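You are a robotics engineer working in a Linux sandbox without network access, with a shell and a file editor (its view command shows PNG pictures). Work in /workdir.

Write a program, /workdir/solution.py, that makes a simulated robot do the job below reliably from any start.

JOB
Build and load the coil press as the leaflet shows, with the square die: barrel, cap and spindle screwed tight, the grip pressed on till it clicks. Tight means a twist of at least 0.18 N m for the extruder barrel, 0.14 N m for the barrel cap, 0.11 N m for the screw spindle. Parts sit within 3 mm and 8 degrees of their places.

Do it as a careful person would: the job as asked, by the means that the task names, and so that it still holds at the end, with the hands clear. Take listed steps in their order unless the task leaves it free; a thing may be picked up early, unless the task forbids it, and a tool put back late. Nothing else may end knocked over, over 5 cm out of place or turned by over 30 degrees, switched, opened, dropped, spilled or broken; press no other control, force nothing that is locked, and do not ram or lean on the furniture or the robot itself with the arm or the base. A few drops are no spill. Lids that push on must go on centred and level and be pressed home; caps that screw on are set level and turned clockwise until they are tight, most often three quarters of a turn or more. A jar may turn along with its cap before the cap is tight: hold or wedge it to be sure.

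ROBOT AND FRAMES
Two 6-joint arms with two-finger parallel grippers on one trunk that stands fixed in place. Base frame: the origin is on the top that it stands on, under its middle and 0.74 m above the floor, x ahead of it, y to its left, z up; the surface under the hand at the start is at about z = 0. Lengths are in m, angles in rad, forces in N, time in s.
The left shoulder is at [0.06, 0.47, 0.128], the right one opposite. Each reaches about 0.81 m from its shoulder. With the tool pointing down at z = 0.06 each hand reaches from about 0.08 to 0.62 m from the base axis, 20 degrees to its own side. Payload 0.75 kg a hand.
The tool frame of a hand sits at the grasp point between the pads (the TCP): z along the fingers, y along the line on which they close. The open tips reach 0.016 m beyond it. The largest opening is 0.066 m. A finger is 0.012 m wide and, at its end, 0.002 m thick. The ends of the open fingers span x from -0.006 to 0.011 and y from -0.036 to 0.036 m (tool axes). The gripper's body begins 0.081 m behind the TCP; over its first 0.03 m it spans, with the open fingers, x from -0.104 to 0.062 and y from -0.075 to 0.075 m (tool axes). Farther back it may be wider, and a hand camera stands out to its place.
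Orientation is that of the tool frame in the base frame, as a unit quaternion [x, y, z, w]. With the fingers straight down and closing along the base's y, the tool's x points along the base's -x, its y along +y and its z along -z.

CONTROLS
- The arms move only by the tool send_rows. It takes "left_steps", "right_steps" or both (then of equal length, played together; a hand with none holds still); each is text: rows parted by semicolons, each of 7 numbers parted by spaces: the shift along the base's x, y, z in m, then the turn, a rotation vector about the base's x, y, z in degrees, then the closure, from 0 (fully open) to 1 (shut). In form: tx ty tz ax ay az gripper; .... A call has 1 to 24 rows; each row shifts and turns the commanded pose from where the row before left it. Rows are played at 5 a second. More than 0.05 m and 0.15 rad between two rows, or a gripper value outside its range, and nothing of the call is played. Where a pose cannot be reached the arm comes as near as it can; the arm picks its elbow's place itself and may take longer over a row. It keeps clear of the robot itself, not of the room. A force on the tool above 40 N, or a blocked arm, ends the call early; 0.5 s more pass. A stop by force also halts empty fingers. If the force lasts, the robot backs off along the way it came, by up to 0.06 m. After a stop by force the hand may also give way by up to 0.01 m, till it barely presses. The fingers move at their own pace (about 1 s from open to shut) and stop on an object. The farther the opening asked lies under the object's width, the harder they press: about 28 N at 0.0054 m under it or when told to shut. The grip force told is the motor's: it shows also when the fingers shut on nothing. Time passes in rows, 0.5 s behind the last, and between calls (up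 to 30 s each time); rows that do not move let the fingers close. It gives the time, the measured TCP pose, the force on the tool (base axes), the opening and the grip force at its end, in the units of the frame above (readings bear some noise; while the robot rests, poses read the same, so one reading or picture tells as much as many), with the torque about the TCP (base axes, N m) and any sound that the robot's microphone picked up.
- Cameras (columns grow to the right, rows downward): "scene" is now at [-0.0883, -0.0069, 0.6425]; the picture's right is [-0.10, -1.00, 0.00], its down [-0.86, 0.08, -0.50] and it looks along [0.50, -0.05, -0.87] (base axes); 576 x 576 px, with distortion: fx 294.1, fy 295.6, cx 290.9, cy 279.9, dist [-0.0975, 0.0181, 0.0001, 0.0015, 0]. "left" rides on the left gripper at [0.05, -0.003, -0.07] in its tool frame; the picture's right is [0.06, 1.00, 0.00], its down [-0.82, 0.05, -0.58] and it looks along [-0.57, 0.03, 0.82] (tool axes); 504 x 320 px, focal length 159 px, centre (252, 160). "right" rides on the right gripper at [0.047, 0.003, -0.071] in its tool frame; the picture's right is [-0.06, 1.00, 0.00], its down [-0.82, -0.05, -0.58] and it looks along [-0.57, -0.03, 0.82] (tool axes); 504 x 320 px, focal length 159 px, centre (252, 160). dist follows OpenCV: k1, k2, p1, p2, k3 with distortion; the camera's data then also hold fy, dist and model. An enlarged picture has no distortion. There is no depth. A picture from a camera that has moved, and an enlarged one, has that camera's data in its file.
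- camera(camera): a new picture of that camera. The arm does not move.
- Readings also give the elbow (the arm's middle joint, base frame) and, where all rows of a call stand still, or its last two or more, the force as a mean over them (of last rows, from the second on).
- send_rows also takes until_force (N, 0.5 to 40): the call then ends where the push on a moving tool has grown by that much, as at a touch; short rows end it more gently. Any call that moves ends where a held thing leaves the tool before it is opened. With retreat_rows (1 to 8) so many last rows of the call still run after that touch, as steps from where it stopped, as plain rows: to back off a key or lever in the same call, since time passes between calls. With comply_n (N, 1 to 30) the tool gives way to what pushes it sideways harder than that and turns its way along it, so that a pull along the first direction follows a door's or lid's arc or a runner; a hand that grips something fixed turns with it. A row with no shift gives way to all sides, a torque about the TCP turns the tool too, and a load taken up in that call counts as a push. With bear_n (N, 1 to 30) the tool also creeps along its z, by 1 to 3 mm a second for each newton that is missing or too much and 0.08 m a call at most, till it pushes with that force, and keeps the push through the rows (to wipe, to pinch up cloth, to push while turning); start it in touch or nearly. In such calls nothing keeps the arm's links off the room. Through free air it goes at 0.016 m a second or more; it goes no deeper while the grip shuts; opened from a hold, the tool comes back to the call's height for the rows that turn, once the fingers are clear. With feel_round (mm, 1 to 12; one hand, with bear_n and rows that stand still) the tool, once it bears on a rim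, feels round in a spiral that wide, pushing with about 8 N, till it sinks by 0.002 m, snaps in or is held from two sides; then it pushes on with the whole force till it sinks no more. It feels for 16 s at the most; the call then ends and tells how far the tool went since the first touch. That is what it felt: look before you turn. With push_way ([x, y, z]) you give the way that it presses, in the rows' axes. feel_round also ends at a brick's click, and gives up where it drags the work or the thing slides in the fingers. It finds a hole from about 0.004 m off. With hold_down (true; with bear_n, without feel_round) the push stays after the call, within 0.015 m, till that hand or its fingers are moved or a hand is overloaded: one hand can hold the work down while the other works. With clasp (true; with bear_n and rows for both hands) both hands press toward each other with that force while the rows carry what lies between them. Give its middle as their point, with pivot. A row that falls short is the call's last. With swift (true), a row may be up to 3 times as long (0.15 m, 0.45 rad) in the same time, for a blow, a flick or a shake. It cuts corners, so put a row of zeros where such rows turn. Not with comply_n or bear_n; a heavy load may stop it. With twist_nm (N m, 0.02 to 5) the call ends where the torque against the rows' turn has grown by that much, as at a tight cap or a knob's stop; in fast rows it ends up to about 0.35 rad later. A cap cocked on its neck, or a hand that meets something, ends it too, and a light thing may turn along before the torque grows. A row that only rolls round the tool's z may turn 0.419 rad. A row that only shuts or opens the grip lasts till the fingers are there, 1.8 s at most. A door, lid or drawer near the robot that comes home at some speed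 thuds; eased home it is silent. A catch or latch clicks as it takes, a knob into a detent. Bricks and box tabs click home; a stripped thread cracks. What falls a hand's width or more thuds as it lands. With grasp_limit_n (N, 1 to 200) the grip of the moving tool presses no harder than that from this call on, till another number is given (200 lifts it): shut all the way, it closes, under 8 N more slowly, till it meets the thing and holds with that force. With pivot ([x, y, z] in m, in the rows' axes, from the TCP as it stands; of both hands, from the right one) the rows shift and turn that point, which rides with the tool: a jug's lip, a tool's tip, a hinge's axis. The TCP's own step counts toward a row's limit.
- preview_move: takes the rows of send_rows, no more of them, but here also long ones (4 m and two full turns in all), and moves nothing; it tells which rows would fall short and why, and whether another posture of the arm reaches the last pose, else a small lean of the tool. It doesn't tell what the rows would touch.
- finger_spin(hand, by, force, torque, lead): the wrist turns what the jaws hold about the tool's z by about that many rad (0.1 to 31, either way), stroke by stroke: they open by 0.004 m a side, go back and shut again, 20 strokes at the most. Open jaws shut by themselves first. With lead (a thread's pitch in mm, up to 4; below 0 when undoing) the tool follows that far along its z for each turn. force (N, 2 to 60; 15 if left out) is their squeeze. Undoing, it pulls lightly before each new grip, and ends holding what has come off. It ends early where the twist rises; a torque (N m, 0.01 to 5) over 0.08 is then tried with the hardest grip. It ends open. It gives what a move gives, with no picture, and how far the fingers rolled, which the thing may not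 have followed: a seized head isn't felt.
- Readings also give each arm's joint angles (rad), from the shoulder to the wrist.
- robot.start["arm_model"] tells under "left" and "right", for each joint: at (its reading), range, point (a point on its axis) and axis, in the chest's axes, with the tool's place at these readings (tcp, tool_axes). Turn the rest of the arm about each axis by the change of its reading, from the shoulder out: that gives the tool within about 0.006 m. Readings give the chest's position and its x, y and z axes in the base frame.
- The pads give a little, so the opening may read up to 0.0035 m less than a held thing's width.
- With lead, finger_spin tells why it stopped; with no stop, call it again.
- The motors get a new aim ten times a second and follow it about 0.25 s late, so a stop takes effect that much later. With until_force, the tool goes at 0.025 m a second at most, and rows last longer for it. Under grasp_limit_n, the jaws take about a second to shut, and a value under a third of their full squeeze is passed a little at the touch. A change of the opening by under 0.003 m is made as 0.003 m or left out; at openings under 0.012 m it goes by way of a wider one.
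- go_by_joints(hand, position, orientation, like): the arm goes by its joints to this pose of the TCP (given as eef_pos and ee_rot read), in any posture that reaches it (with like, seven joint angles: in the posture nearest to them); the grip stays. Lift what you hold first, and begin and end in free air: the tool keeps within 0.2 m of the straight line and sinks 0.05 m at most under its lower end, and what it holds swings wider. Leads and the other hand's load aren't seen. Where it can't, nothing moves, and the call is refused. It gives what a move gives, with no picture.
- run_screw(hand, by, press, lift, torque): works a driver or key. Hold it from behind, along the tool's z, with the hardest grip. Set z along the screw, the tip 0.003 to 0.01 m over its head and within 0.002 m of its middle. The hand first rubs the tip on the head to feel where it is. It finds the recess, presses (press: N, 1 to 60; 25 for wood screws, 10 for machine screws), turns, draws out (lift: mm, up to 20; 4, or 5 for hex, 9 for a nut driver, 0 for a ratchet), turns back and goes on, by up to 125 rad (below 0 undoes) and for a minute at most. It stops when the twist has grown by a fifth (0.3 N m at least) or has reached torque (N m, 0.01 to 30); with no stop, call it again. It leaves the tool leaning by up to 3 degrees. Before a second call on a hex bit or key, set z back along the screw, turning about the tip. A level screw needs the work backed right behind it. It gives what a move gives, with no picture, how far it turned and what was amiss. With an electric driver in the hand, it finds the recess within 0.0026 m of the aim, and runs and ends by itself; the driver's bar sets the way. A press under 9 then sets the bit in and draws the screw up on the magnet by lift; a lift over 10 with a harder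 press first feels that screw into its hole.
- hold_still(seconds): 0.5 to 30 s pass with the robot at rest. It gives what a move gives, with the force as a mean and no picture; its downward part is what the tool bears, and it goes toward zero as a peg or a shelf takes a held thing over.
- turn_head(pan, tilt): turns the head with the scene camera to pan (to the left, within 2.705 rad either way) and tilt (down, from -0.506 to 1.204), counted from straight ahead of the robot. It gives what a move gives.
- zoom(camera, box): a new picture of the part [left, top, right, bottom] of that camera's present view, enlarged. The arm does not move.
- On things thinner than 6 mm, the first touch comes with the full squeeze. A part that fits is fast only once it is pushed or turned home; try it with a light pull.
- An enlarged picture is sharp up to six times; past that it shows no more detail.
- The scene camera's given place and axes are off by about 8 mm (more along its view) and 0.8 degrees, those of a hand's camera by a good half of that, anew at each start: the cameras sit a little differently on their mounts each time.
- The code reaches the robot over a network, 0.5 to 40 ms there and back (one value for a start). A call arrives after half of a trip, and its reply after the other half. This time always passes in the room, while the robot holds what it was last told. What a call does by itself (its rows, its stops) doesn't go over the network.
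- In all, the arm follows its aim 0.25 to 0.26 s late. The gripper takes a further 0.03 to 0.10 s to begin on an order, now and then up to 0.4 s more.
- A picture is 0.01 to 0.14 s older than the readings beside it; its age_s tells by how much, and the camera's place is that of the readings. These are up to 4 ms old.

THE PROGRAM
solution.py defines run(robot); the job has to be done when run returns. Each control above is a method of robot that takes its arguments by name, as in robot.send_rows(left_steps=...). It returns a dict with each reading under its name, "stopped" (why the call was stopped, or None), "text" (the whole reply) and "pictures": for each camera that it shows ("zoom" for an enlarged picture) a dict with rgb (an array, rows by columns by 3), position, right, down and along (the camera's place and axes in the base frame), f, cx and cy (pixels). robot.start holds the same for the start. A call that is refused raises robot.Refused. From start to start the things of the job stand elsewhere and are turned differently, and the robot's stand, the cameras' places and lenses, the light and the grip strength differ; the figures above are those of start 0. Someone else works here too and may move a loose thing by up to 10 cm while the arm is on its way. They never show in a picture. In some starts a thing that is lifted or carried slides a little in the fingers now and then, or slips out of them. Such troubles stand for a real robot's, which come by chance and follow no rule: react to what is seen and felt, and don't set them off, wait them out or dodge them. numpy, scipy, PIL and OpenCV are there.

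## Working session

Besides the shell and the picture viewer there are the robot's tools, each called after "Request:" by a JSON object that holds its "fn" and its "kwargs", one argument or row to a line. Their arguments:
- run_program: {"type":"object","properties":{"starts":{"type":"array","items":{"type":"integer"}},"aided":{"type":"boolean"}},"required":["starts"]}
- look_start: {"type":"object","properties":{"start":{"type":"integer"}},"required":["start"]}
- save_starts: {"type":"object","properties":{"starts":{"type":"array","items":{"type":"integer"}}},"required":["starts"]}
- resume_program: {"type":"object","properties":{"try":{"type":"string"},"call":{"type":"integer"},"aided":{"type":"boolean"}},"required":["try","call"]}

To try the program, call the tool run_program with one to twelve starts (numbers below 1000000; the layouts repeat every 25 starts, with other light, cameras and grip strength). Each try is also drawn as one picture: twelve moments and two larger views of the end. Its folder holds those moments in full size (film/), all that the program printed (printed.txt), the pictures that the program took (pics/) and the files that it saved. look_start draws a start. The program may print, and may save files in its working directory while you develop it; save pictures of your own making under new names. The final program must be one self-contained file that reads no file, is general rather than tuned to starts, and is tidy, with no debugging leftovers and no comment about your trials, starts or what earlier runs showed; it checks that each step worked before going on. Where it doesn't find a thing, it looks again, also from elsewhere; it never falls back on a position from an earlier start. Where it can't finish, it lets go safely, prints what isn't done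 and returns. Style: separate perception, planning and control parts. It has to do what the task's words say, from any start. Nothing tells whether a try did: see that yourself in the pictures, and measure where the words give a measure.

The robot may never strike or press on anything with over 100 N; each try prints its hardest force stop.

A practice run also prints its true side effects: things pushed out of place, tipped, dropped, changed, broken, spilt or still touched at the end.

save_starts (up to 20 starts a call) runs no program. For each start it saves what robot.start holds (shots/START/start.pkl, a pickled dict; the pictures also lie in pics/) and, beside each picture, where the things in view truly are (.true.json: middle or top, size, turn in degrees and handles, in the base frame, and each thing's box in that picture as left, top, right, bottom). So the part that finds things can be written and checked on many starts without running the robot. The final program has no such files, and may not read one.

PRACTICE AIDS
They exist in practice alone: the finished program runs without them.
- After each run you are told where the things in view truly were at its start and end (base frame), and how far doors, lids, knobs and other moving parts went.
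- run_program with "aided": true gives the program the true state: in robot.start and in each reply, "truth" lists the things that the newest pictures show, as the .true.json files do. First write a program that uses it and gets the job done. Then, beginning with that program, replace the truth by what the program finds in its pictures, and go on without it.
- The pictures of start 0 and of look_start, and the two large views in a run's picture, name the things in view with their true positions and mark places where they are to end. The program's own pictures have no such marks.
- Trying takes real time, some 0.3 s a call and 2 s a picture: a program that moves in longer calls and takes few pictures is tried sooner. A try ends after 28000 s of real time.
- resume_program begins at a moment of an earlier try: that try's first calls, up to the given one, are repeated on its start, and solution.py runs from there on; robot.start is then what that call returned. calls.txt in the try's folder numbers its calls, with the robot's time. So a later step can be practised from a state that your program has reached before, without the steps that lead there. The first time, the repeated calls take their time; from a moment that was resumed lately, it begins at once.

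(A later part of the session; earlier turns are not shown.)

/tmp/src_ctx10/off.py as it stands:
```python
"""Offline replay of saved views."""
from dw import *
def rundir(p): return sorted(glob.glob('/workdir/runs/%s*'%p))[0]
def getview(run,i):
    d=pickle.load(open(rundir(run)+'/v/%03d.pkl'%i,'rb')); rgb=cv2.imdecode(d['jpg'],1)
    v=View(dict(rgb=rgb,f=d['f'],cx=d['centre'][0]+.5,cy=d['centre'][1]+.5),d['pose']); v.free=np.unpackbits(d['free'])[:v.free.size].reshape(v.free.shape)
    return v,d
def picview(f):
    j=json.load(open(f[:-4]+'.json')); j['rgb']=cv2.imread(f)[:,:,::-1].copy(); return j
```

```bash
cd /workdir && cat src/p1_models.py && cat exp/o12.py
```

```text
# ======================================================================================
# Part models (mm; origin on the axis at the lower end, z up as built in)
# ======================================================================================

class Shape:
    """A body of tubes and boxes, with the edges that a picture of it shows.

    tubes: (z0, z1, inner radius, outer radius); boxes: (low corner, high corner);
    circles: (z, radius); ribs: circles that show only from close by;
    flanks: (z0, z1, radius) of outlines; lines: (end, end);
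    screen: another shape in the same frame that may hide these edges.
    """

    def __init__(self, tubes=(), boxes=(), circles=(), ribs=(), flanks=(), lines=(), screen=None):
        self.screen = screen
        self.ribs = np.reshape(ribs, (-1, 2)) / 1000
        self.tubes = np.reshape(tubes, (-1, 4)) / 1000
        self.boxes = np.reshape(boxes, (-1, 2, 3)) / 1000
        self.circles = np.reshape(circles, (-1, 2)) / 1000
        self.flanks = np.reshape(flanks, (-1, 3)) / 1000
        self.lines = np.reshape(lines, (-1, 2, 3)) / 1000

    def contains(self, points, skin=0.0003):
        radius, z = np.hypot(points[..., 0], points[..., 1]), points[..., 2]
        inside = np.zeros(z.shape, bool)
        for z0, z1, inner, outer in self.tubes:
            inside |= ((z > z0 + skin) & (z < z1 - skin) & (radius < outer - skin)
                       & (radius >= (inner + skin if inner else 0)))
        for low, high in self.boxes:
            inside |= ((points > low + skin) & (points < high - skin)).all(-1)
        return inside | self.screen.contains(points) if self.screen else inside

    def distance(self, points):
        """Signed distance of points from the body, its bores counted as filled."""
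        radius, z = np.hypot(points[:, 0], points[:, 1]), points[:, 2]
        excess = [np.column_stack([radius - outer, np.maximum(z0 - z, z - z1)])
                  for z0, z1, _, outer in self.tubes]
        excess += [np.maximum(low - points, points - high) for low, high in self.boxes]
        return np.min([np.linalg.norm(np.maximum(e, 0), axis=1) + np.minimum(e.max(1), 0)
                       for e in excess], axis=0)

    def edges(self, eye, step, close=False):
        """Points and tangents of the edges that can be seen from the point eye."""
        points, tangents, lines = [], [], list(self.lines)
        for z, radius in [*self.circles, *self.ribs] if close else self.circles:
            a = around(max(8, int(2 * np.pi * radius / step)))
            points.append(np.column_stack([radius * np.cos(a), radius * np.sin(a), z + 0 * a]))
            tangents.append(np.column_stack([-np.sin(a), np.cos(a), 0 * a]))
        for z0, z1, radius in self.flanks:
            spread = np.arccos(radius / max(np.hypot(eye[0], eye[1]), radius))
            for side in (-spread, spread) if spread > 0.2 else ():
                foot = radius * heading(np.arctan2(eye[1], eye[0]) + side)
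                lines.append((foot + z0 * Z, foot + z1 * Z))
        for a, b in lines:
            count = max(2, int(norm(b - a) / step))
            points.append(a + np.outer((np.arange(count) + 0.5) / count, b - a))
            tangents.append(np.tile(unit(b - a), (count, 1)))
        points, tangents = np.vstack(points), np.vstack(tangents)
        rays = eye - points
        rays /= np.linalg.norm(rays, axis=1, keepdims=True)
        reach = 0.0008 * 1.16 ** np.arange(34)
        seen = ~self.contains(points[:, None] + rays[:, None] * reach[:, None]).any(1)
        return points[seen], tangents[seen]

    @cached_property
    def hull(self):
        """Points that span the body."""
        points = [outer * heading(a) + z * Z for z0, z1, _, outer in self.tubes
                  for z in (z0, z1) for a in around(16)]
        points += [(x, y, z) for box in self.boxes
                   for x in box[:, 0] for y in box[:, 1] for z in box[:, 2]]
        return np.array(points)

    @cached_property
    def bounds(self):
        return self.hull.min(0), self.hull.max(0)

    @cached_property
    def core(self):
        """Points well inside the tubes: from any side they show the body's colour."""
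        return np.array([(0.65 * outer + 0.35 * inner) * heading(a) + (z0 + k * (z1 - z0)) * Z
                         for z0, z1, inner, outer in self.tubes
                         for k in (0.25, 0.75) for a in around(8, k)])


class Heap:
    """Cloths on the table, as mounds over the covered cells of a grid."""

    def __init__(self, covered, cell):
        covered = covered.astype(np.uint8)
        outside, inside = (cv2.distanceTransform(m, cv2.DIST_L2, 5) for m in (1 - covered, covered))
        self.beyond, self.cell = (outside - inside) * cell, cell
        self.bounds = np.zeros(3), np.array([*np.multiply(covered.shape, cell), 0.065])
        self.give = 0.004       # how deep the hand may brush into them

    def distance(self, points):
        cells = np.clip((points[:, :2] / self.cell).astype(int), 0, np.subtract(self.beyond.shape, 1))
        beyond = self.beyond[cells[:, 0], cells[:, 1]]
        slope = 0.8 * (points[:, 2] - 0.015) + 0.6 * beyond
        return np.max([beyond, slope, points[:, 2] - self.bounds[1][2]], axis=0) + self.give


def stacked(layers, screens=()):
    """One shape out of (shape, height in m) pairs on a common axis, screened by further ones."""
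    def gather(name, upward):
        return 1000 * np.concatenate([getattr(shape, name) + height * np.array(upward)
                                      for shape, height in layers])

    return Shape(gather("tubes", (1, 1, 0, 0)), gather("boxes", Z), gather("circles", (1, 0)),
                 gather("ribs", (1, 0)), gather("flanks", (1, 1, 0)), gather("lines", Z),
                 stacked(screens) if screens else None)


def rectangle(x, y, z):
    corners = [(-x, -y, z), (x, -y, z), (x, y, z), (-x, y, z)]
    return list(zip(corners, corners[1:] + corners[:1]))


def block(x, y, z):
    """An upright box with its origin in the middle of its foot."""
    posts = [((a, b, 0), (a, b, z)) for a in (-x, x) for b in (-y, y)]
    return Shape(boxes=[((-x, -y, 0), (x, y, z))],
                 lines=rectangle(x, y, 0) + rectangle(x, y, z) + posts)


def slug(height, chamfer, bands=()):
    low, high, face = chamfer, height - chamfer, 16 - chamfer
    return Shape(tubes=[(0, height, 0, face), (low, high, 0, 16)], flanks=[(low, high, 16)],
                 circles=[(0, face), (height, face)] + [(z, 16) for z in (low, high, *bands)])


@dataclass(frozen=True)
class Thread:
    pitch: float            # m
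    tight: float            # the twist that counts as tight, N m
    squeeze: float          # a grip that slips only well beyond that twist, N

    @property
    def rise(self):
        return self.pitch / (2 * np.pi)

    @property
    def sought(self):
        """The twist at which turning ends, with a margin over the one that counts as tight."""
        return 1.3 * self.tight


@dataclass(frozen=True, eq=False)
class Part:
    name: str
    colour: str
    shape: Shape
    width: float = 0        # between the fingers when it is held (m, like the next four)
    hold: float = 0         # height of the finger tips on it then
    entry: float = 0        # height over the stand's foot at which its lower end enters
    seat: float = 0         # the same once it is built in
    sink: float = 0         # how far the hand goes down past the entry
    tip: float = 0          # tilt that leads it in; below 0 if it goes over the part beneath
    squeeze: float = 200    # most that the grip may press, N
    thread: Thread = None
    two_way: bool = False   # either end may be the top

    @property
    def height(self):
        return float(self.shape.bounds[1][2])

    @property
    def stands(self):
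        """Whether it rests on its end when loose."""
        return self.height < 0.05

    @property
    def lies(self):
        """Whether it can rest on its side."""
        return self.height > 0.6 * self.width > 0.01

    def middle(self, pose):
        return pose.at(self.height / 2)


STAND = Part("stand", "brass", Shape(
    tubes=[(41, 50, 11.8, 35), (50, 64.9, 11.8, 21.5), (64.9, 68, 19.1, 21.6)],
    boxes=[((-75, -55, 0), (75, 55, 13.5)), ((32, -24.5, 0), (46, 24.5, 49)),
           ((-46, -24.5, 0), (-32, 24.5, 49))],
    circles=[(68, 21.57), (68, 19.13), (64.9, 11.84), (64.9, 19.13), (50, 35), (41, 35),
             (50, 21.4)]))
RING = Part("sealing ring", "red", Shape(
    tubes=[(0, 4.9, 22.3, 28)], circles=[(4.9, 28), (4.9, 22.3), (0, 28), (0, 22.3)]),
    0.0057, 0.0015, 0.068, 0.050, tip=-0.32, squeeze=20, two_way=True)
SQUARE_HOLE = Shape(tubes=[(0, 9, 0, 18.5)], lines=rectangle(6.42, 6.42, 9))
DIE = Part("square die", "brass", Shape(
    tubes=[(0, 9, 0, 18.5)], circles=[(9, 18.5), (0, 18.5)], lines=rectangle(6.42, 6.42, 9)),
    0.037, 0.004, 0.068, 0.065, 0.005, 0.15, two_way=True)
BARREL = Part("extruder barrel", "steel", Shape(
    tubes=[(0, 23, 21.8, 26.8), (19, 95, 16.7, 21)], flanks=[(0, 23, 27.3), (23, 85, 21)],
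    circles=[(0, 26.6), (0, 21.8), (23, 26.9), (94.9, 21), (94.9, 16.7)]),
    0.042, 0.040, 0.068, 0.0545, 0.01, -0.14, thread=Thread(0.003, 0.18, 18))
RED_PLUG = Part("terracotta clay plug", "clay", slug(24, 2),
                0.032, 0.012, 0.150, 0.074, 0.011, 0.15, two_way=True)
WHITE_PLUG = Part("white clay plug", "white", slug(24, 2),
                  0.032, 0.012, 0.150, 0.098, 0.011, 0.15, two_way=True)
PISTON = Part("extruder piston", "blue", slug(20, 1.5, (8.3, 11.65)),
              0.032, 0.010, 0.150, 0.122, 0.009, 0.15, two_way=True)
CAP = Part("barrel cap", "brass", Shape(
    tubes=[(0, 22, 6.4, 26.3)], flanks=[(0, 22, 26.7)], circles=[(22, 26.35), (22, 6.4), (0, 26.1)]),
    0.053, 0.0055, 0.150, 0.138, 0.01, -0.14, thread=Thread(0.003, 0.14, 16))
SPINDLE = Part("screw spindle", "steel", Shape(
    tubes=[(0, 4, 0, 2.4), (3.2, 50, 0, 5.2), (50.4, 63.8, 0, 13.3), (50.2, 78, 0, 4.9)],
    circles=[(0, 2.5), (50.8, 13.1), (63.5, 13.1), (77.9, 4.2)],
    flanks=[(4, 48, 5.5), (51, 63, 14.1), (64, 76.5, 5)],
    ribs=[(z + 3.97 * i, radius) for i in range(11) for z, radius in ((3.2, 5.1), (5.1, 5.87))]),
    0.028, 0.0505, 0.160, 0.142, 0.01, thread=Thread(0.004, 0.11, 26))
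GRIP = Part("black hand grip", "black", Shape(
    tubes=[(2, 18, 0, 27.6), (0, 20, 0, 25.9)], circles=[(20.2, 25.75), (0, 26.2)],
    flanks=[(3, 17, 28.5)]), 0.056, 0.0045, 0.220, 0.2035, 0.016, -0.1)
CHARGE = [RED_PLUG, WHITE_PLUG, PISTON]     # these slide down the barrel
ORDER = [RING, DIE, BARREL, *CHARGE, CAP, SPINDLE, GRIP]

BOARD = Part("ware board", None, block(340, 130, 12))
BLOCK = Part("wooden block", "wood", Shape(
    tubes=[(0, 28, 6, 20)], boxes=[((-20, -20, 0), (20, 20, 28))], circles=[(28, 6.5)],
    lines=1000 * block(20, 20, 28).lines), 0.05)
ROUND_DIE = Part("round die", "steel", Shape(
    tubes=[(0, 9, 0, 18.5)], circles=[(9, 18.5), (0, 18.5), (9, 6.5)]), 0.037)
STRAP_DIE = Part("strap die", "black", Shape(
    tubes=[(0, 9, 0, 18.5)], circles=[(9, 18.5), (0, 18.5)]), 0.037)
BYSTANDERS = [BLOCK, ROUND_DIE, STRAP_DIE]
RAILS = {part: Part("rails", None, block(26, 26, 8)) for part in (RING, DIE)}
LEAFLET = Part("leaflet", None, Shape(
    boxes=[((-215, -100 + i * 16.5, 0), (215, -72 + i * 16.5, 27 + i * 27)) for i in range(10)]))
LEAFLET_EDGES = Shape(
    boxes=[((-210, -96, 0), (210, 96, 0.1))],
    lines=rectangle(210, 96, 3) + [((-210, 57, 264), (210, 57, 264))]
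    + [((x, -96, 3), (x, 57, 264)) for x in (-210, 210)])
MAST = Part("camera mast", None, Shape(tubes=[(0, 700, 0, 30), (0, 40, 0, 52)]))

# A finger's cross sections in the tool frame: z, lowest and highest x, and the inner and
# outer y beyond half of the opening.
FINGER = np.array([(16, -1.3, 8.6, 0, 1.8), (8, -4, 10.2, 0.7, 5.3), (-2, -7.5, 12.2, 1.7, 9.7),
                   (-15, -12, 14.9, 3, 15.3), (-30, -17, 17, 4.4, 28),
                   (-45, -22.5, 19, 5.8, 42), (-60, -28, 21, 7, 42)]) / 1000
PINCH = np.array([0.0036, 0, 0.012])    # midway between the pads
TIPS = np.array([(-0.006, 0, 0.016), (0.011, 0, 0.016)])    # what a finger's end touches with


def finger_points(opening, side):
    return np.array([(x, side * (opening / 2 + y), z) for z, *across in FINGER
                     for x in across[:2] for y in across[2:]])


def finger_outline(opening):
    """The edges of both fingers as the hand's camera sees them."""
    corners = np.array([(8.6, 0.03, 15.97), (-1.26, -0.1, 15.58), (-20.65, 5.38, -40),
                        (8.64, 1.6, 15.97), (14.89, 15.31, -15)]) + 500 * opening * Y
    lines = corners[[(0, 1), (1, 2), (3, 4), (0, 3)],]
    return Shape(boxes=[((0, 0, 0), (0.1, 0.1, 0.1))], lines=[*lines, *lines * [1, -1, 1]])


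def ends(part, pose):
    """A part's pose, also seen from its other end if that may be the top."""
    return [pose, pose @ Pose(rot_y(np.pi), part.height * Z)][:1 + part.two_way]


def attitudes(part, middle):
    """Poses in which a loose part may rest with its middle at a point."""
    axes = []
    if part is not SPINDLE:
        axes += [Z] + [unit(Z + 0.45 * heading(a)) for a in around(8) if part in ORDER]
    if part.lies:
        axes += [unit(heading(a) + rise * Z) for a in around(24)[:12 if part.two_way else 24]
                 for rise in {BARREL: (-0.08,), SPINDLE: (0, 0.2)}.get(part, (0,))]
    return [Pose(turn_onto(Z, axis) @ rot_z(yaw), middle - axis * part.height / 2)
            for axis in axes for yaw in (around(5) / 4 if len(part.shape.lines) else [0])]
import sys; sys.path.insert(0,'/workdir/src')
from off import *
import re,prog
part=eval(sys.argv[1]); cases=[]
for d in sorted(glob.glob('/workdir/runs/05[0-3]*')):
    T=open(d+'/trace.txt').read().split('\n'); n=0
    for l in T:
        m=re.search(r' c(\d+) . '+part.name[-12:]+r' \[(.*?)\].*mid-stand \[(.*?)\] TRUE mid-stand \[(.*?)\]',l)
        if m and n<(4 if '167' in d and part is BARREL else 2):
            D=pickle.load(open(d+'/v/%03d.pkl'%int(m[1]),'rb'))
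            if D['radius']==.03 and D['shape'].screen is None:
                e=(np.array(m[4].split(),float)-np.array(m[3].split(),float))/1000
                true=part.middle(D['result'].pose)+e
                if norm((true-part.middle(D['guesses'][0]))[:2])<.03: cases.append((d.split('/')[-1],int(m[1]),true)); n+=1
def edges(self,shrink,K):
    small = shrunk(self.tone, shrink)
    if K: small=small-cv2.GaussianBlur(small,(0,0),K)
    gx, gy = cv2.Sobel(small, -1, 1, 0) / 8, cv2.Sobel(small, -1, 0, 1) / 8
    xx, yy, xy = (gx * gx).sum(2), (gy * gy).sum(2), (gx * gy).sum(2)
    hidden = shrunk(self.free.astype(np.float32), shrink) < 0.99
    maps = []
    for twice in around(8):
        along = (xx - yy) * np.cos(twice) + 2 * xy * np.sin(twice)
        evidence = np.float32(np.maximum(along, 0) ** 2 / (xx + yy + 0.03 ** 2) ** 2)
        evidence = cv2.blur(cv2.dilate(evidence, np.ones((2, 2))), (2, 2), anchor=(0, 0))
        maps.append(np.where(hidden, np.float32(0.3), evidence))
    return maps
def att(middle,n,rises):
    return [Pose(turn_onto(Z,a),middle-a*part.height/2) for a in [unit(heading(x)+r*Z) for x in around(n) for r in rises]]
out=[]; R={BARREL:(-.08,),SPINDLE:(0,.2)}[part]
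for run,i,true in cases:
    v,D=getview(run,i); m=part.middle(D['guesses'][0]); row=[]
    for K,n in ((0,72),(2.5,24),(2.5,72)):
        v._maps={s:edges(v,s,K) for s in (1,2,3,4)}
        row.append(locate(v,part.shape,part.colour,att(m,n,R),.03,RESTING))
    s=[r.score for r in row]; out.append(s)
    if np.ptp(s)>.05 or min(s)<.5: print(run[-3:],i,*['| s%.2f %s %d'%(r.score,np.round(1000*(part.middle(r.pose)-true)).astype(int),np.degrees(np.arctan2(*r.pose.axis[1::-1]))) for r in row],flush=True)
print(part.name,len(out),np.round(np.mean(out,0),3))
```

```bash
cd /workdir && cat src/p5_job.py
```

```text
# ======================================================================================
# Handling
# ======================================================================================

AREA = (-0.045, -0.6), (0.78, 0.6)   # the part of the table that the arms work on


def in_area(point):
    return bool((point[:2] > AREA[0]).all() and (point[:2] < AREA[1]).all())


def leaning(pose, by, about, count=4):
    """The pose, and the pose tipped to several sides about a point."""
    return [pose] + [pose.turned(rot(by * heading(a)), about) for a in around(count)]


def matched(part, pose, seen):
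    """A pose of a round part, moved onto a sighting of it without turning it about its axis."""
    seen = max(ends(part, seen), key=lambda end: end.axis @ pose.axis)
    axis = Z if seen.axis[2] > 0.994 else seen.axis
    middle = part.middle(pose)
    pose = pose.turned(turn_onto(pose.axis, axis), middle).shifted(part.middle(seen) - middle)
    if part is DIE:
        pose = pose @ Pose(rot_z(wrap((pose.inv @ seen).yaw, np.pi / 2)))
    return pose


def distinct(chain, tools, count):
    """The first few of some tool poses that differ clearly from each other."""
    chosen = []
    for tool in tools:
        if len(chosen) < count and all(
                joint_span(chain.inverse(tool), chain.inverse(other)) > 0.5 for other in chosen):
            chosen.append(tool)
    return chosen


class Workshop:
    """Finds, takes and lays down things with either arm, and keeps track of them."""

    def __init__(self, robot):
        self.link = Link(robot)
        self.world = World()
        self.world.places[MAST] = Pose()
        self.arms = [Arm(self.link, "left"), Arm(self.link, "right")]
        self.scene = None
        self.cloths = None
        self.refuted = []       # parts, each with a point where a hand looked for it in vain
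        self.last_seen = {}
        self.misses = 0         # how often in a row the fingers have shut beside a part

    def planner(self, arm):
        return Planner(self.world, arm)

    def by_nearness(self, point):
        return sorted(self.arms, key=lambda arm: norm(arm.chain.shoulder - point))

    @property
    def builder(self):
        """The arm that reaches the press best."""
        return self.by_nearness(self.world.places[STAND].p)[0]

    def travel(self, arm, tool):
        for _ in range(3):
            if postures := self.planner(arm).route(arm.chain.inverse(tool)):
                if stopped := arm.travel(postures):
                    raise Trouble(stopped)
                return
            arm.line(self.planner(arm).escape())
        raise Trouble(f"the {arm.hand} arm has no free way")

    def park(self, arm):
        if not arm.parked:
            side = np.sign(arm.chain.shoulder[1])
            self.travel(arm, arm.chain.facing(arm.chain.shoulder + [0.24, 0.12 * side, 0.15]))
            arm.parked = True

    def go(self, arm, tool):
        """Bring the tool to a pose through free air, with the other arm out of the way."""
        self.park(self.arms[arm is self.arms[0]])
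        arm.parked = False
        self.travel(arm, tool)

    def set_up(self, pan):
        """Find everything with the head turned so, and tie both arms to what it sees."""
        self.link("turn_head", pan=pan, tilt=1.05)
        self.scene = View(self.link("camera", camera="scene")["pictures"]["scene"])
        self.find_furniture()
        self.survey()
        for arm in self.by_nearness(self.world.places[STAND].p)[::-1]:
            self.calibrate(arm)

    def photograph(self):
        """Enlarged views of the whole table from the head, with the arms aside."""
        for arm in self.arms:
            self.park(arm)
        xs, ys = (np.linspace(a, b, 2 + int((b - a) / 0.44)) for a, b in zip(*AREA))
        tiles = [np.array([(x, y, 0) for x in xs[i:i + 2] for y in ys[j:j + 2]])
                 for i in range(len(xs) - 1) for j in range(len(ys) - 1)]
        return [take_view(self.link, "scene", self.scene, tile, 0.012) for tile in tiles]

    def find_furniture(self):
        """Find the leaflet and the board, and correct the scene camera's pose by the board."""
        views = self.photograph()
        coarse, fine = overhead(views, *AREA, 0.003), overhead(views, *AREA)
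        leaflet = find_leaflet(coarse)
        for table, face in product((coarse, fine), leaflet_faces(leaflet) if leaflet else ()):
            table.hide(face, 3)
        board = find_board(coarse, fine, [*np.mean(AREA, axis=0), 0])
        if board.score < 0.25:
            raise Trouble("the board is not in sight")
        level = Pose().turned(turn_onto(board.pose.axis, Z), self.scene.pose.p)
        level = level.shifted(-level(board.pose.p)[2] * Z)
        for view in [self.scene, *views]:
            view.pose = level @ view.pose
        self.world.places[BOARD] = level @ board.pose
        if leaflet:
            self.world.places[LEAFLET] = find_leaflet(overhead(views, *AREA, 0.003))

    def survey(self):
        """Find the press, the cloths and all loose parts from the head."""
        world, table = self.world, overhead(self.photograph(), *AREA)
        self.hide_furniture(table)
        stand = find_stand(table, world.press(), world.floor)
        if stand.edges > 0.35 and norm(stand.pose.p - world.places.get(STAND, Pose()).p) > 0.015:
            world.move_press(Pose(rot_z(stand.pose.yaw), [*stand.pose.p[:2], BOARD.height]))
        if STAND not in world.places:
            raise Trouble("the stand is not in sight")
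        for part in [STAND, *world.built]:
            table.hide_body(part.shape, world.places[part])
        cloths, corner = find_cloths(table), table.on_level((0, 0), 0)
        world.places.pop(self.cloths, None)
        self.cloths = Part("cloths", None, Heap(cloths[::4, ::4], 4 * table.pixel_size(corner)))
        world.places[self.cloths] = Pose(rot_z(np.pi), corner)
        table.hide_mask(cloths | find_floor(table))
        loose = [part for part in ORDER + BYSTANDERS if part not in world.built]
        for part, pose in find_parts(table, loose, world.floor, self.refuted).items():
            known = world.places.get(part)
            if not known or norm(part.middle(pose) - part.middle(known)) > 0.015:
                world.places[part] = pose

    def hide_leaflet(self, view):
        if LEAFLET in self.world.places:
            for face in leaflet_faces(self.world.places[LEAFLET]):
                view.hide(face, 6)

    def hide_furniture(self, view):
        self.hide_leaflet(view)
        view.hide([0.056 * heading(a) + back * X for a in around(12) for back in (0, -0.15)])
        for arm in self.arms:
            view.hide([arm.chain.shoulder * [1, 1, 0] + radius * heading(a) + z * Z
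                       for a in around(12) for z, radius in ((0, 0.12), (0.2, 0.07))])

    def search(self, part):
        """Look for a lost part: from the head, and then from the hands near where it last was."""
        world = self.world
        self.survey()
        if part in world.places and sum(other is part for other, _ in self.refuted) < 2:
            return
        last = self.last_seen.get(part, world.places[STAND].p)
        points = [np.array([x, y, 0]) for x in np.arange(0.03, 0.75, 0.17)
                  for y in np.arange(-0.425, 0.43, 0.17)]
        for point in sorted(points, key=lambda point: norm(point - last))[:12]:
            arm = self.by_nearness(point)[0]
            for tool in self.planner(arm).viewpoints(point, (0.2, 0.26))[:1]:
                self.go(arm, tool)
                view = arm.look(point + 0.11 * np.array([X, -X, Y, -Y]))
                self.hide_leaflet(view)
                for other, pose in world.places.items():
                    if other is not part and other in [STAND, *ORDER, *BYSTANDERS]:
                        view.hide_body(other.shape, pose, 1)
                for seen in sorted(scan(view, part, world.floor), key=lambda seen: -seen.score):
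                    if seen.sure and in_area(part.middle(seen.pose)):
                        world.places[part] = seen.pose
                        return
        if part not in world.places:
            raise Trouble(f"the {part.name} is nowhere to be seen")

    def sight(self, arm, part, guesses, radius, shape=None, doubt=FREE):
        """Look for a part, or another shape in its frame, near some guessed poses."""
        colour = None if shape else part.colour
        shape = shape or part.shape
        outline = shape.hull[:32 * len(shape.tubes)]
        view = arm.look(np.vstack([guess(outline) for guess in guesses]), radius + 0.005,
                        arm.part is not part)
        seen = locate(view, shape, colour, guesses, radius, doubt)
        if part is DIE and arm.part is not DIE:     # only its hole tells it from the empty boss
            seen.all_round *= min(judge(view, SQUARE_HOLE, None, seen.pose).edges / 0.65, 1)
        return seen

    def calibrate(self, arm):
        """Find the arm's joint zero errors by the stand, or else by another upright part."""
        for part in (STAND, CAP, RING, DIE, PISTON):
            pose = self.world.places.get(part)
            if pose and pose.axis[2] > 0.99:
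                choices = self.planner(arm).viewpoints(pose.at(part.height), (0.08, 0.13, 0.2))
                if len(choices) >= 20 and self.calibrate_by(arm, part, choices):
                    return
        raise Trouble(f"the {arm.hand} hand's views do not agree with each other")

    def calibrate_by(self, arm, part, choices):
        """Look at a landmark from very different postures; returns whether the views agree."""
        pose, top = self.world.places[part], Pose(p=0.9 * part.height * Z)
        height = self.world.floor(pose.p) + (RAILS[part].height if part in RAILS else 0) + top.p[2]
        place = surveyed = self.scene.on_level(self.scene.project(pose(top.p)), height)
        taken, sightings, misfit = [], [], np.inf
        while len(taken) < 12 and len(sightings) < 7:
            tool = choices[0] if not taken else max(choices, key=lambda tool: min(
                joint_span(arm.chain.inverse(tool), q) for q in taken) - arm.chain.strain(tool)
                - 5 * norm(tool.p - place))
            choices.remove(tool)
            taken.append(arm.chain.inverse(tool))
            self.go(arm, tool)
            doubt = (0.07, 0.035, 0.02)[min(len(sightings), 2)]
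            guess = Pose(rot_z(pose.yaw), place - top.p)
            seen = self.sight(arm, part, leaning(guess, 1.5 * doubt, place), doubt)
            if seen.edges > 0.55 and seen.colour > 0.3:
                sightings.append((arm.q - arm.offsets, arm.pose.inv @ seen.pose @ top))
                arm.offsets, place, misfit = fit_offsets(arm.chain, sightings, surveyed)
        agree = len(sightings) >= 4 and misfit < 2 and norm(surveyed - place) < 0.04
        if agree:
            arm.rebase(surveyed - place)
        else:
            arm.offsets = np.zeros(6)
        return agree

    def find(self, arm, part):
        """Look at a loose part and its neighbours from close by, from elsewhere if need be."""
        places = self.world.places
        middle = part.middle(places[part])
        self.last_seen.setdefault(part, middle)
        arm.open()
        for tool in distinct(arm.chain, self.planner(arm).viewpoints(middle), 2):
            self.go(arm, tool)
            seen = self.sight(arm, part, attitudes(part, middle), 0.03)
            if seen.sure and in_area(part.middle(seen.pose)):
                pose = max(ends(part, seen.pose), key=lambda end: end.axis[2])
                if part.stands and 0.8 < pose.axis[2] < 0.994:      # a tilt shows poorly from above
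                    guess = pose.turned(turn_onto(pose.axis, Z), part.middle(pose))
                    upright = self.sight(arm, part, [guess], 0.005, doubt=UPRIGHT)
                    if upright.edges > seen.edges - (0.1 if seen.edges > 0.65 else 0.2):
                        pose = upright.pose
                places[part] = self.world.rested(part, matched(part, pose, pose), arm.eye, 0.002)
                self.last_seen[part] = part.middle(places[part])
                for other in self.world.neighbours(part):
                    seen = self.sight(arm, other, [places[other]], 0.012)
                    if seen.sure:
                        places[other] = self.world.rested(other, seen.pose, arm.eye, 0.002)
                return
        del places[part]
        self.refuted.append((part, middle))
        raise Trouble(f"the {part.name} is not where it was seen")

    def pick(self, arm, part, carry):
        """Take a part up; returns false if from right above it turns out to lie differently."""
        arm.open(carry.opening)
        self.go(arm, (carry.source @ carry.grasp).shifted(HOVER * Z))
        seen = self.sight(arm, part, [carry.source], 0.01, part.shape)
        agrees = norm(part.middle(seen.pose) - part.middle(carry.source)) < 0.005
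        if not (seen.sure or agrees and seen.edges > 0.4):
            del self.world.places[part]
            raise Trouble(f"the {part.name} does not lie as it was seen")
        source = self.world.rested(part, matched(part, carry.source, seen.pose), arm.eye, 0.006)
        self.world.places[part] = source
        if angle_between(source.axis, carry.source.axis) > 0.25:
            return False
        tool = (source @ carry.grasp).shifted(-0.0015 * (self.misses % 3) * Z)
        arm.line(tool.shifted(0.003 * Z))
        arm.settle(tool, aside=0.0015, height=0.001 if part is RING else 0.0015, tilt=0.03)
        arm.shut(part.squeeze)
        if not -0.004 < arm.opening - part.width < max(0.1 * part.width, 0.002):
            self.misses += 1
            self.let_go(arm, part)
            raise Trouble(f"the fingers missed the {part.name}")
        self.misses = 0
        arm.part, arm.held = part, arm.pose.inv @ source
        del self.world.places[part]
        self.refuted = [pair for pair in self.refuted if pair[0] is not part]
        if part in RAILS:
            self.world.places.setdefault(RAILS[part], Pose(self.world.places[BOARD].R, source.at(-0.008)))
        arm.line(tool.shifted(HOVER * Z))
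        self.check_load(arm)
        return True

    def check_load(self, arm):
        """Measure how the part sits in the fingers now: it may have slid or slipped out."""
        part, pose = arm.part, arm.load
        self.last_seen[part] = pose.p
        if arm.opening < part.width - 0.0045 and part is not SPINDLE or arm.opening < 0.002:
            arm.open()
            raise Trouble(f"the {part.name} slipped out of the fingers")
        seen = self.sight(arm, part, [pose], 0.004, part.shape)
        if seen.edges < (0.5 if part is SPINDLE else 0.6):
            pivoted = [pose.turned(rot(angle * arm.pose.R[:, 1]), arm.pose(PINCH))
                       for angle in np.arange(-0.75, 0.76, 0.15)]
            other = self.sight(arm, part, pivoted, 0.015, part.shape)
            seen = other if other.score > seen.score + 0.06 else seen
        if seen.edges > 0.45:
            arm.held = arm.pose.inv @ seen.pose @ Pose(rot_z(
                0 if part is DIE else (seen.pose.inv @ pose).yaw))

    def let_go(self, arm, part):
        """Open the fingers and draw the hand up, clear of the part."""
        arm.open(approach_width(part, 0.014))
        arm.line(arm.pose.shifted(0.035 * Z - 0.01 * arm.pose.axis))

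    def lay_down(self, arm, carry):
        part, tool = arm.part, carry.target @ carry.grasp
        self.go(arm, tool.shifted(HOVER * Z))
        self.check_load(arm)
        if self.planner(arm).has_room(part, (level := arm.carrying(carry.target, tool)).shifted(0.004 * Z)):
            tool = level
        above = (tool @ arm.held)(part.shape.hull)[:, 2].min() - self.world.floor(carry.target.p)
        arm.line(tool.shifted((0.006 - above) * Z))
        arm.line(tool.shifted((-0.002 - above) * Z), 0.002)
        self.world.places[part] = arm.load
        self.let_go(arm, part)

    def put_aside(self, arm):
        """Lay what an arm holds on the board: ready for a new grasp, or else just as it is held."""
        carry = ferrying(self.world, arm.part, arm, self.builder)
        if carry.cost == np.inf:
            carry = self.planner(arm).unloading()
        self.lay_down(arm, carry)

    def choose(self, arm, part, easy):
        """The best way for an arm to carry a loose part, and whether that leads to the press."""
        direct = self.planner(arm).delivery(part, self.world.places[part])
        if direct.cost > easy:
            staged = ferrying(self.world, part, arm, self.builder, direct.cost + 0.5)
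            if staged.cost < np.inf:
                return staged, False
        return direct, True

    def take(self, part, easy):
        """Take a loose part in a grasp that brings it to the press, or lay it where that can be done.

        A way to the press that costs no more than easy is taken at once.
        """
        source = self.world.places[part]
        costs = {arm: self.planner(arm).delivery(part, source).cost for arm in self.arms}
        arms = [arm for arm in self.by_nearness(source.p)
                if self.planner(arm).viewpoints(part.middle(source))]
        for arm in sorted(arms, key=lambda arm: min(costs[arm], easy)):
            self.find(arm, part)
            for _ in range(2):
                carry, direct = self.choose(arm, part, easy)
                if carry.cost == np.inf:
                    break
                if self.pick(arm, part, carry):
                    return None if direct else self.lay_down(arm, carry)
        self.cloths.shape.give += 0.008
        if not arms:
            self.refuted.append((part, part.middle(self.world.places.pop(part))))
        raise Trouble(f"no hand can take the {part.name} as it lies")

    def fetch(self, part):
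        """Returns the arm that then holds the part, ready for the press."""
        for moves in range(5):
            for arm in self.arms:
                if arm.part is part:
                    return arm
            if part not in self.world.places:
                self.search(part)
            self.take(part, 2.1 + 0.6 * moves ** 2)
        raise Trouble(f"no grasp of the {part.name} reaches the press")
```

```bash
cd /workdir && cat src/p6_build.py
```

```text
# ======================================================================================
# The job
# ======================================================================================

TRIMS = np.array([(0, 0), (2, 0), (-2, 0), (0, 1.3), (0, -1.3)]) / 1000    # ahead and aside


class Job:
    """Builds the press on its stand, one part after the other."""

    def __init__(self, shop):
        self.shop, self.world = shop, shop.world
        self.surveyor = None    # the arm that measured the press last

    @property
    def stand(self):
        return self.world.places[STAND]

    def build(self):
        for part in ORDER:
            self.install(part)
            self.world.built.append(part)
            self.world.move_press(self.stand)
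            print(f"The {part.name} is in place.")

    def install(self, part):
        """Bring a part to its seat, taking up the work again wherever a trouble has left it."""
        on_press = False
        for _ in range(15):
            try:
                pose = None
                if not on_press:
                    pose = self.deliver(self.shop.fetch(part), part)
                    on_press = True
                if self.complete(part, pose):
                    return
                on_press = False
            except Trouble as trouble:
                print(f"Trouble: {trouble}.")
                on_press = on_press or self.recover(part)
        raise Trouble(f"the {part.name} could not be built in")

    def recover(self, part):
        """After a trouble on the way; returns whether the part may have come down on the press."""
        for arm in self.shop.arms:
            try:
                if arm.part:
                    self.shop.check_load(arm)
            except Trouble as trouble:
                print(f"Trouble: {trouble}.")
        lost = part not in self.world.places and not any(arm.part for arm in self.shop.arms)
        return lost and norm((self.shop.last_seen.get(part, Z) - self.stand.p)[:2]) < 0.04

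    def measure_press(self, arm, level, radius):
        """Correct the press's place at a level over its foot; returns whether it was seen."""
        seen = self.shop.sight(arm, STAND, [self.stand], radius, self.world.press(), STANDING)
        if seen.edges > 0.45:
            self.world.move_press(Pose(self.stand.R, seen.pose.at(level) - level * Z))
            self.surveyor = arm
        return seen.edges > 0.45

    def find_press(self, arm, tool, level):
        """Measure the press afresh from near a tool pose, past what the hand holds."""
        vantages = self.shop.planner(arm).vantages(tool, self.world.press(), self.stand,
                                                   self.stand.at(level - 0.012)[2])
        for radius, vantage in zip((0.012, 0.03), vantages[::3]):
            self.shop.go(arm, vantage)
            if self.measure_press(arm, level, radius):
                return
        self.shop.put_aside(arm)
        self.shop.survey()
        raise Trouble("the press was not where it had stood")

    def inspect(self, arm, part, guesses, radius, doubt=CLOSE):
        """A sighting of a part on the press, its pose given in the stand's frame."""
        height = self.stand.inv(guesses[0].p)[2]
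        below = [(other.shape, other.seat - height) for other in [STAND, *self.world.built]]
        seen = self.shop.sight(arm, part, guesses, radius, stacked([(part.shape, 0)], below), doubt)
        pose = max(ends(part, seen.pose), key=lambda end: end.axis[2])
        return replace(seen, pose=self.stand.inv @ pose)

    def line_up(self, arm, part):
        """Hold the part just over the press; returns the tool pose at which it enters."""
        planner = self.shop.planner(arm)
        way = arm.held.inv
        cost, target = planner.setting(part, way, planner.entries(part, way))
        if cost == np.inf:
            self.shop.put_aside(arm)
            raise Trouble(f"the {part.name} sat awry in the fingers")
        self.find_press(arm, target @ way, part.entry)
        target = Pose(target.R, self.stand.at(part.entry))
        self.shop.go(arm, (target @ way).shifted(0.02 * Z))
        self.shop.check_load(arm)
        return arm.carrying(target, target @ way)

    def hook_on(self, arm, level, trim):
        """Hang the ring's far side over the boss, draw it taut, then lower the held side."""
        foot, bore = level(arm.held.p), 2 * RING.shape.tubes[0, 2]
        ahead = unit((level(PINCH) - foot) * [1, 1, 0])
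        aside, far = np.cross(Z, ahead), foot - bore / 2 * ahead
        hook = level.inv(far)

        def ring(tip, pull, depth):
            return level.turned(rot(tip * aside), far).shifted(
                (pull + trim[1]) * ahead + 0.6 * trim[0] * aside - depth * Z)

        arm.line(ring(RING.tip, -0.0035, -0.006), 0.006)
        arm.settle(ring(RING.tip, -0.0035, -0.002), hook, 0.0008, 0.002, 0.03, tries=5)
        arm.settle(ring(RING.tip, -0.0035, 0.0035), hook, 0.0012, 0.0012, 0.04, tries=4)
        arm.line(ring(RING.tip, 0.005, 0.004), 0.002, force=0 * Z)
        for share, pull in ((0.5, 0.004), (1, 0.003)):      # the inner finger stays above the rim
            depth = max(far[2] - arm.pose(hook)[2], 0.0035)
            tip = RING.tip + share * (-min((depth + 0.0005) / bore, 0.13) - RING.tip)
            arm.line(ring(tip, pull, min(depth, 0.0055)), 0.003, force=0 * Z)

    def lead_in(self, arm, part, level, trim):
        """Dip the part's low edge in, slide it on until that touches, then set it level.

        Returns the angle by which it was then turned into its thread.
        """
        turn = self.shop.planner(arm).first_turn(part, level)[1] if part.thread else 0
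        foot, ahead = level(arm.held.p), heading(bearing(level))
        if arm.chain.strain(level.turned(rot(part.tip * np.cross(Z, ahead)), foot)) == np.inf:
            ahead = -ahead
        aside = np.cross(Z, ahead)
        shift, slide = trim[0] * ahead + trim[1] * aside, 0.0025 * abs(np.sign(part.tip)) * ahead
        tilted = level.turned(rot(part.tip * aside), foot).shifted(shift)
        over, push = tilted.shifted(0.01 * Z - slide), -2.5 * Z
        arm.line(over, 0.006)
        arm.settle(over, arm.held.p, 0.0008, 0.003, 0.03, tries=6)
        arm.line(tilted.shifted(-slide), 0.002, force=push)
        arm.line(tilted.shifted(-0.001 * Z + slide), 0.001, force=push)
        down = level.shifted(shift + 0.4 * slide - part.sink * Z)
        arm.line(down, 0.003, force=push / 2)
        if part.thread:
            arm.swing(down.shifted(-0.4 * slide), self.stand.p, -turn, force=push / 2)
        return turn

    def deliver(self, arm, part):
        """Bring the held part into the press and let go; returns its pose in the stand's frame."""
        for trim in TRIMS:
            level, turn = self.line_up(arm, part), 0
            if part is RING:
                self.hook_on(arm, level, trim)
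            else:
                turn = self.lead_in(arm, part, level, trim)
            seen = self.inspect(arm, part, [arm.load], 0.004)
            pose = seen.pose if seen.edges > 0.5 else self.stand.inv @ arm.load
            if is_hooked(pose) if part is RING else has_entered(part, pose):
                if part is GRIP and not arm.bear_down():
                    break
                self.world.places[part] = self.stand @ pose
                self.shop.let_go(arm, part)
                return pose
            print(f"The {part.name} stayed on the rim.")
            if turn:
                arm.swing(arm.pose, self.stand.p, turn, force=Z)
            arm.line(arm.pose.shifted(0.025 * Z), 0.005)
            self.shop.check_load(arm)
        arm.line(arm.pose.shifted(0.03 * Z), 0.005)
        self.shop.put_aside(arm)
        raise Trouble(f"the {part.name} would not go in")

    def complete(self, part, delivered):
        """Tighten and check a part that was left on the press; false if it has to be taken anew.

        delivered is its pose when it was let go, if it was let go on purpose.
        """
        arm, pose = self.shop.builder, delivered
        arm.open()
        if not (delivered and part.thread and arm is self.surveyor):
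            pose = self.examine(arm, part, 0.4 if delivered and part is not RING else 0.55)
        if pose and part.thread and has_entered(part, pose):
            pose = self.screw(arm, part, pose.p[2])
        if pose and is_seated(part, pose) and (delivered or part is not GRIP):
            return True
        print(f"The {part.name} is not in its seat.")
        self.world.places.pop(part, None)
        if pose:
            self.world.places[part] = self.stand @ pose
        return False

    def examine(self, arm, part, enough):
        """The pose of a part in or on the press in the stand's frame, or None if it is not there.

        A sighting at its seat that scores enough ends the search; any other has to be clearer.
        """
        planner, middle = self.shop.planner(arm), self.stand.at(part.seat + part.height / 2)
        if part in CHARGE:
            tools = planner.overviews(self.stand.at(part.entry))
        else:
            tools = planner.viewpoints(middle, (0.06, 0.1), 0.7 * (part is DIE))
        heights = np.arange(part.seat, part.entry, 0.004) if part.thread or part is RING else [part.seat]
        doubtful = Sighting(None)
        for tool in distinct(arm.chain, tools, 2):
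            self.shop.go(arm, tool)
            if arm is not self.surveyor:
                self.measure_press(arm, part.entry, 0.012)
            within = self.inspect(arm, part, [Pose(self.stand.R, self.stand.at(height))
                                              for height in heights], 0.003)
            if within.score > enough and (part.thread or is_seated(part, within.pose)):
                return within.pose
            above = self.stand.at(part.entry + part.height / 3)
            upon = self.inspect(arm, part, attitudes(part, above), 0.03, FREE)
            seen = max(within, upon, key=lambda seen: seen.score)
            if seen.score > 0.6:
                return seen.pose
            if seen.score > doubtful.score and (seen.score > 0.45 if seen is within else seen.sure):
                doubtful = seen
        return doubtful.pose

    def screw(self, arm, part, height):
        """Screw a part tight, or else out again if it sticks; returns its pose on the stand."""
        self.world.places[part] = Pose(p=self.stand.at(height))
        lean, first, angle = self.shop.planner(arm).stroke(part, self.world.places[part])
        way = grasp(part, first, lean)
        self.shop.go(arm, way.shifted(self.stand.at(height + part.height - part.hold + 0.02)))
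        arm.line(way.shifted(self.stand.at(height)))
        pose, tight = self.tighten(arm, part, way, angle, self.gauge(arm, part, height))
        if not tight:
            print(f"The {part.name} sticks in its thread and is turned out again.")
            top, lead = part.entry - 0.005, part.thread.rise * angle
            for height in np.arange(pose.p[2], top + part.thread.pitch, lead):
                start = grasp(part, first - angle, lean).shifted(self.stand.at(min(height, top)))
                self.stroke(arm, part, start, -angle, 3)
            pose = self.gauge(arm, part, top)
        self.shop.let_go(arm, part)
        return pose

    def tighten(self, arm, part, way, angle, pose):
        """Turn a part down stroke by stroke; returns its pose on the stand and whether it is tight."""
        lead, stalls = part.thread.rise * angle, 0
        for _ in range(20):
            height, stops = pose.p[2], []
            count = max(1 + int(0.001 / lead), min(int((height - part.seat) / lead), 4))
            while len(stops) < count and sum(stops[-2:]) < 2:
                start = way.shifted(self.stand.at(max(height - len(stops) * lead, part.seat)))
                stops.append(self.stroke(arm, part, start, angle, stalls))
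            pose = self.gauge(arm, part, max(height - count * lead, part.seat))
            stalls = stalls + 1 if height - pose.p[2] < 0.4 * len(stops) * lead else 0
            if is_seated(part, pose) and (sum(stops[-2:]) == 2 or stalls + any(stops) > 1):
                print(f"The {part.name} is down and turns no more",
                      f"under a twist of {part.thread.sought:.2f} N m." if any(stops) else
                      "before the fingers slip.")
                return pose, True
            if stalls == 3:
                break
        return pose, False

    def stroke(self, arm, part, start, angle, vigour):
        """Grip, turn clockwise, open and swing back; returns whether a rising twist ended the turn."""
        axis, thread = self.stand.p, part.thread
        arm.settle(start, aside=0.002, height=0.0025, tilt=0.05, tries=3)
        arm.shut(thread.squeeze * 1.15 ** vigour)
        options = {"force": -(3 + vigour) * Z, "twist_nm": thread.sought} if angle > 0 else {"force": Z}
        stopped = arm.swing(start, axis, -angle, thread.rise * angle, **options)
        done = wrap(bearing(start) - bearing(arm.pose))
        arm.open(approach_width(part, 0.014))
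        arm.swing(start.turned(rot_z(-done), axis).shifted(-thread.rise * done * Z), axis, done)
        return "torque grew" in (stopped or "")

    def gauge(self, arm, part, height):
        """Measure a screwed part between the open fingers, and keep the press's place up to date."""
        seen = self.inspect(arm, part, [Pose(p=self.stand.at(height + more))
                                        for more in (0, 0.002, -0.002)], 0.004)
        if seen.edges < 0.4:
            self.shop.let_go(arm, part)
            raise Trouble(f"the {part.name} is out of sight")
        drift = 0.6 * seen.pose.at(part.hold) * [1, 1, 0]
        self.world.move_press(self.stand @ Pose(p=drift))
        self.world.places[part] = Pose(p=self.stand.at(seen.pose.p[2]))
        return seen.pose.shifted(-drift)


def has_entered(part, pose):
    """Whether a part's whole foot, posed in the stand's frame, is past the rim that takes it."""
    radius = 0.005 if part in (SPINDLE, GRIP) else part.shape.bounds[1][0]
    highest = pose.p[2] + 0.5 * radius * np.sin(angle_between(pose.axis, Z))
    if part is DIE and abs(wrap(pose.yaw, np.pi / 2)) > np.radians(5):
        return False
    if part is DIE and norm(pose.p[:2]) < 0.001:    # centred, it drops in once it is let go
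        highest -= 0.0015
    depth = 0.006 if part in CHARGE else 0.0005 if part is DIE else 0.0015
    return highest < part.entry - depth and norm(pose.p[:2]) < 0.008


def is_hooked(pose):
    """Whether the held ring, posed in the stand's frame, hangs round the boss with its far side."""
    lowest = pose.p[2] - 0.023 * np.sin(angle_between(pose.axis, Z))
    return lowest < RING.entry - 0.001 and norm(pose.p[:2]) < 0.003


def is_seated(part, pose):
    """Whether a pose in the stand's frame is the part's place; the barrel pushes the ring home."""
    if part is RING:
        return pose.p[2] + 0.022 * np.sin(angle_between(pose.axis, Z)) < part.entry - 0.0015
    if part in (RED_PLUG, WHITE_PLUG):
        return pose.p[2] < part.entry - part.height
    square = part is not DIE or abs(wrap(pose.yaw, np.pi / 2)) < np.radians(8)
    return (square and abs(pose.p[2] - part.seat) < {DIE: 0.0017, GRIP: 0.01}.get(part, 0.0035)
            and norm(pose.p[:2]) < 0.005 and angle_between(pose.axis, Z) < np.radians(6))


def retreat(shop):
    """Put down whatever is still held and take both hands out of the way."""
    for step, arm in product((shop.put_aside, shop.park), shop.arms):
        try:
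            if arm.part or step == shop.park:
                step(arm)
        except Trouble as trouble:
            print(f"Trouble: {trouble}.")


def run(robot):
    shop = Workshop(robot)
    try:
        for pan in (0, 0.15, -0.15):
            try:
                shop.set_up(pan)
                break
            except Trouble as trouble:
                print(f"Trouble: {trouble}.")
        else:
            raise Trouble("the work place could not be made out")
        Job(shop).build()
        print("The coil press is built and loaded.")
    except Trouble as trouble:
        missing = ", ".join(part.name for part in ORDER if part not in shop.world.built)
        print(f"Stopped: {trouble}. Not built in: {missing}.")
    retreat(shop)
```

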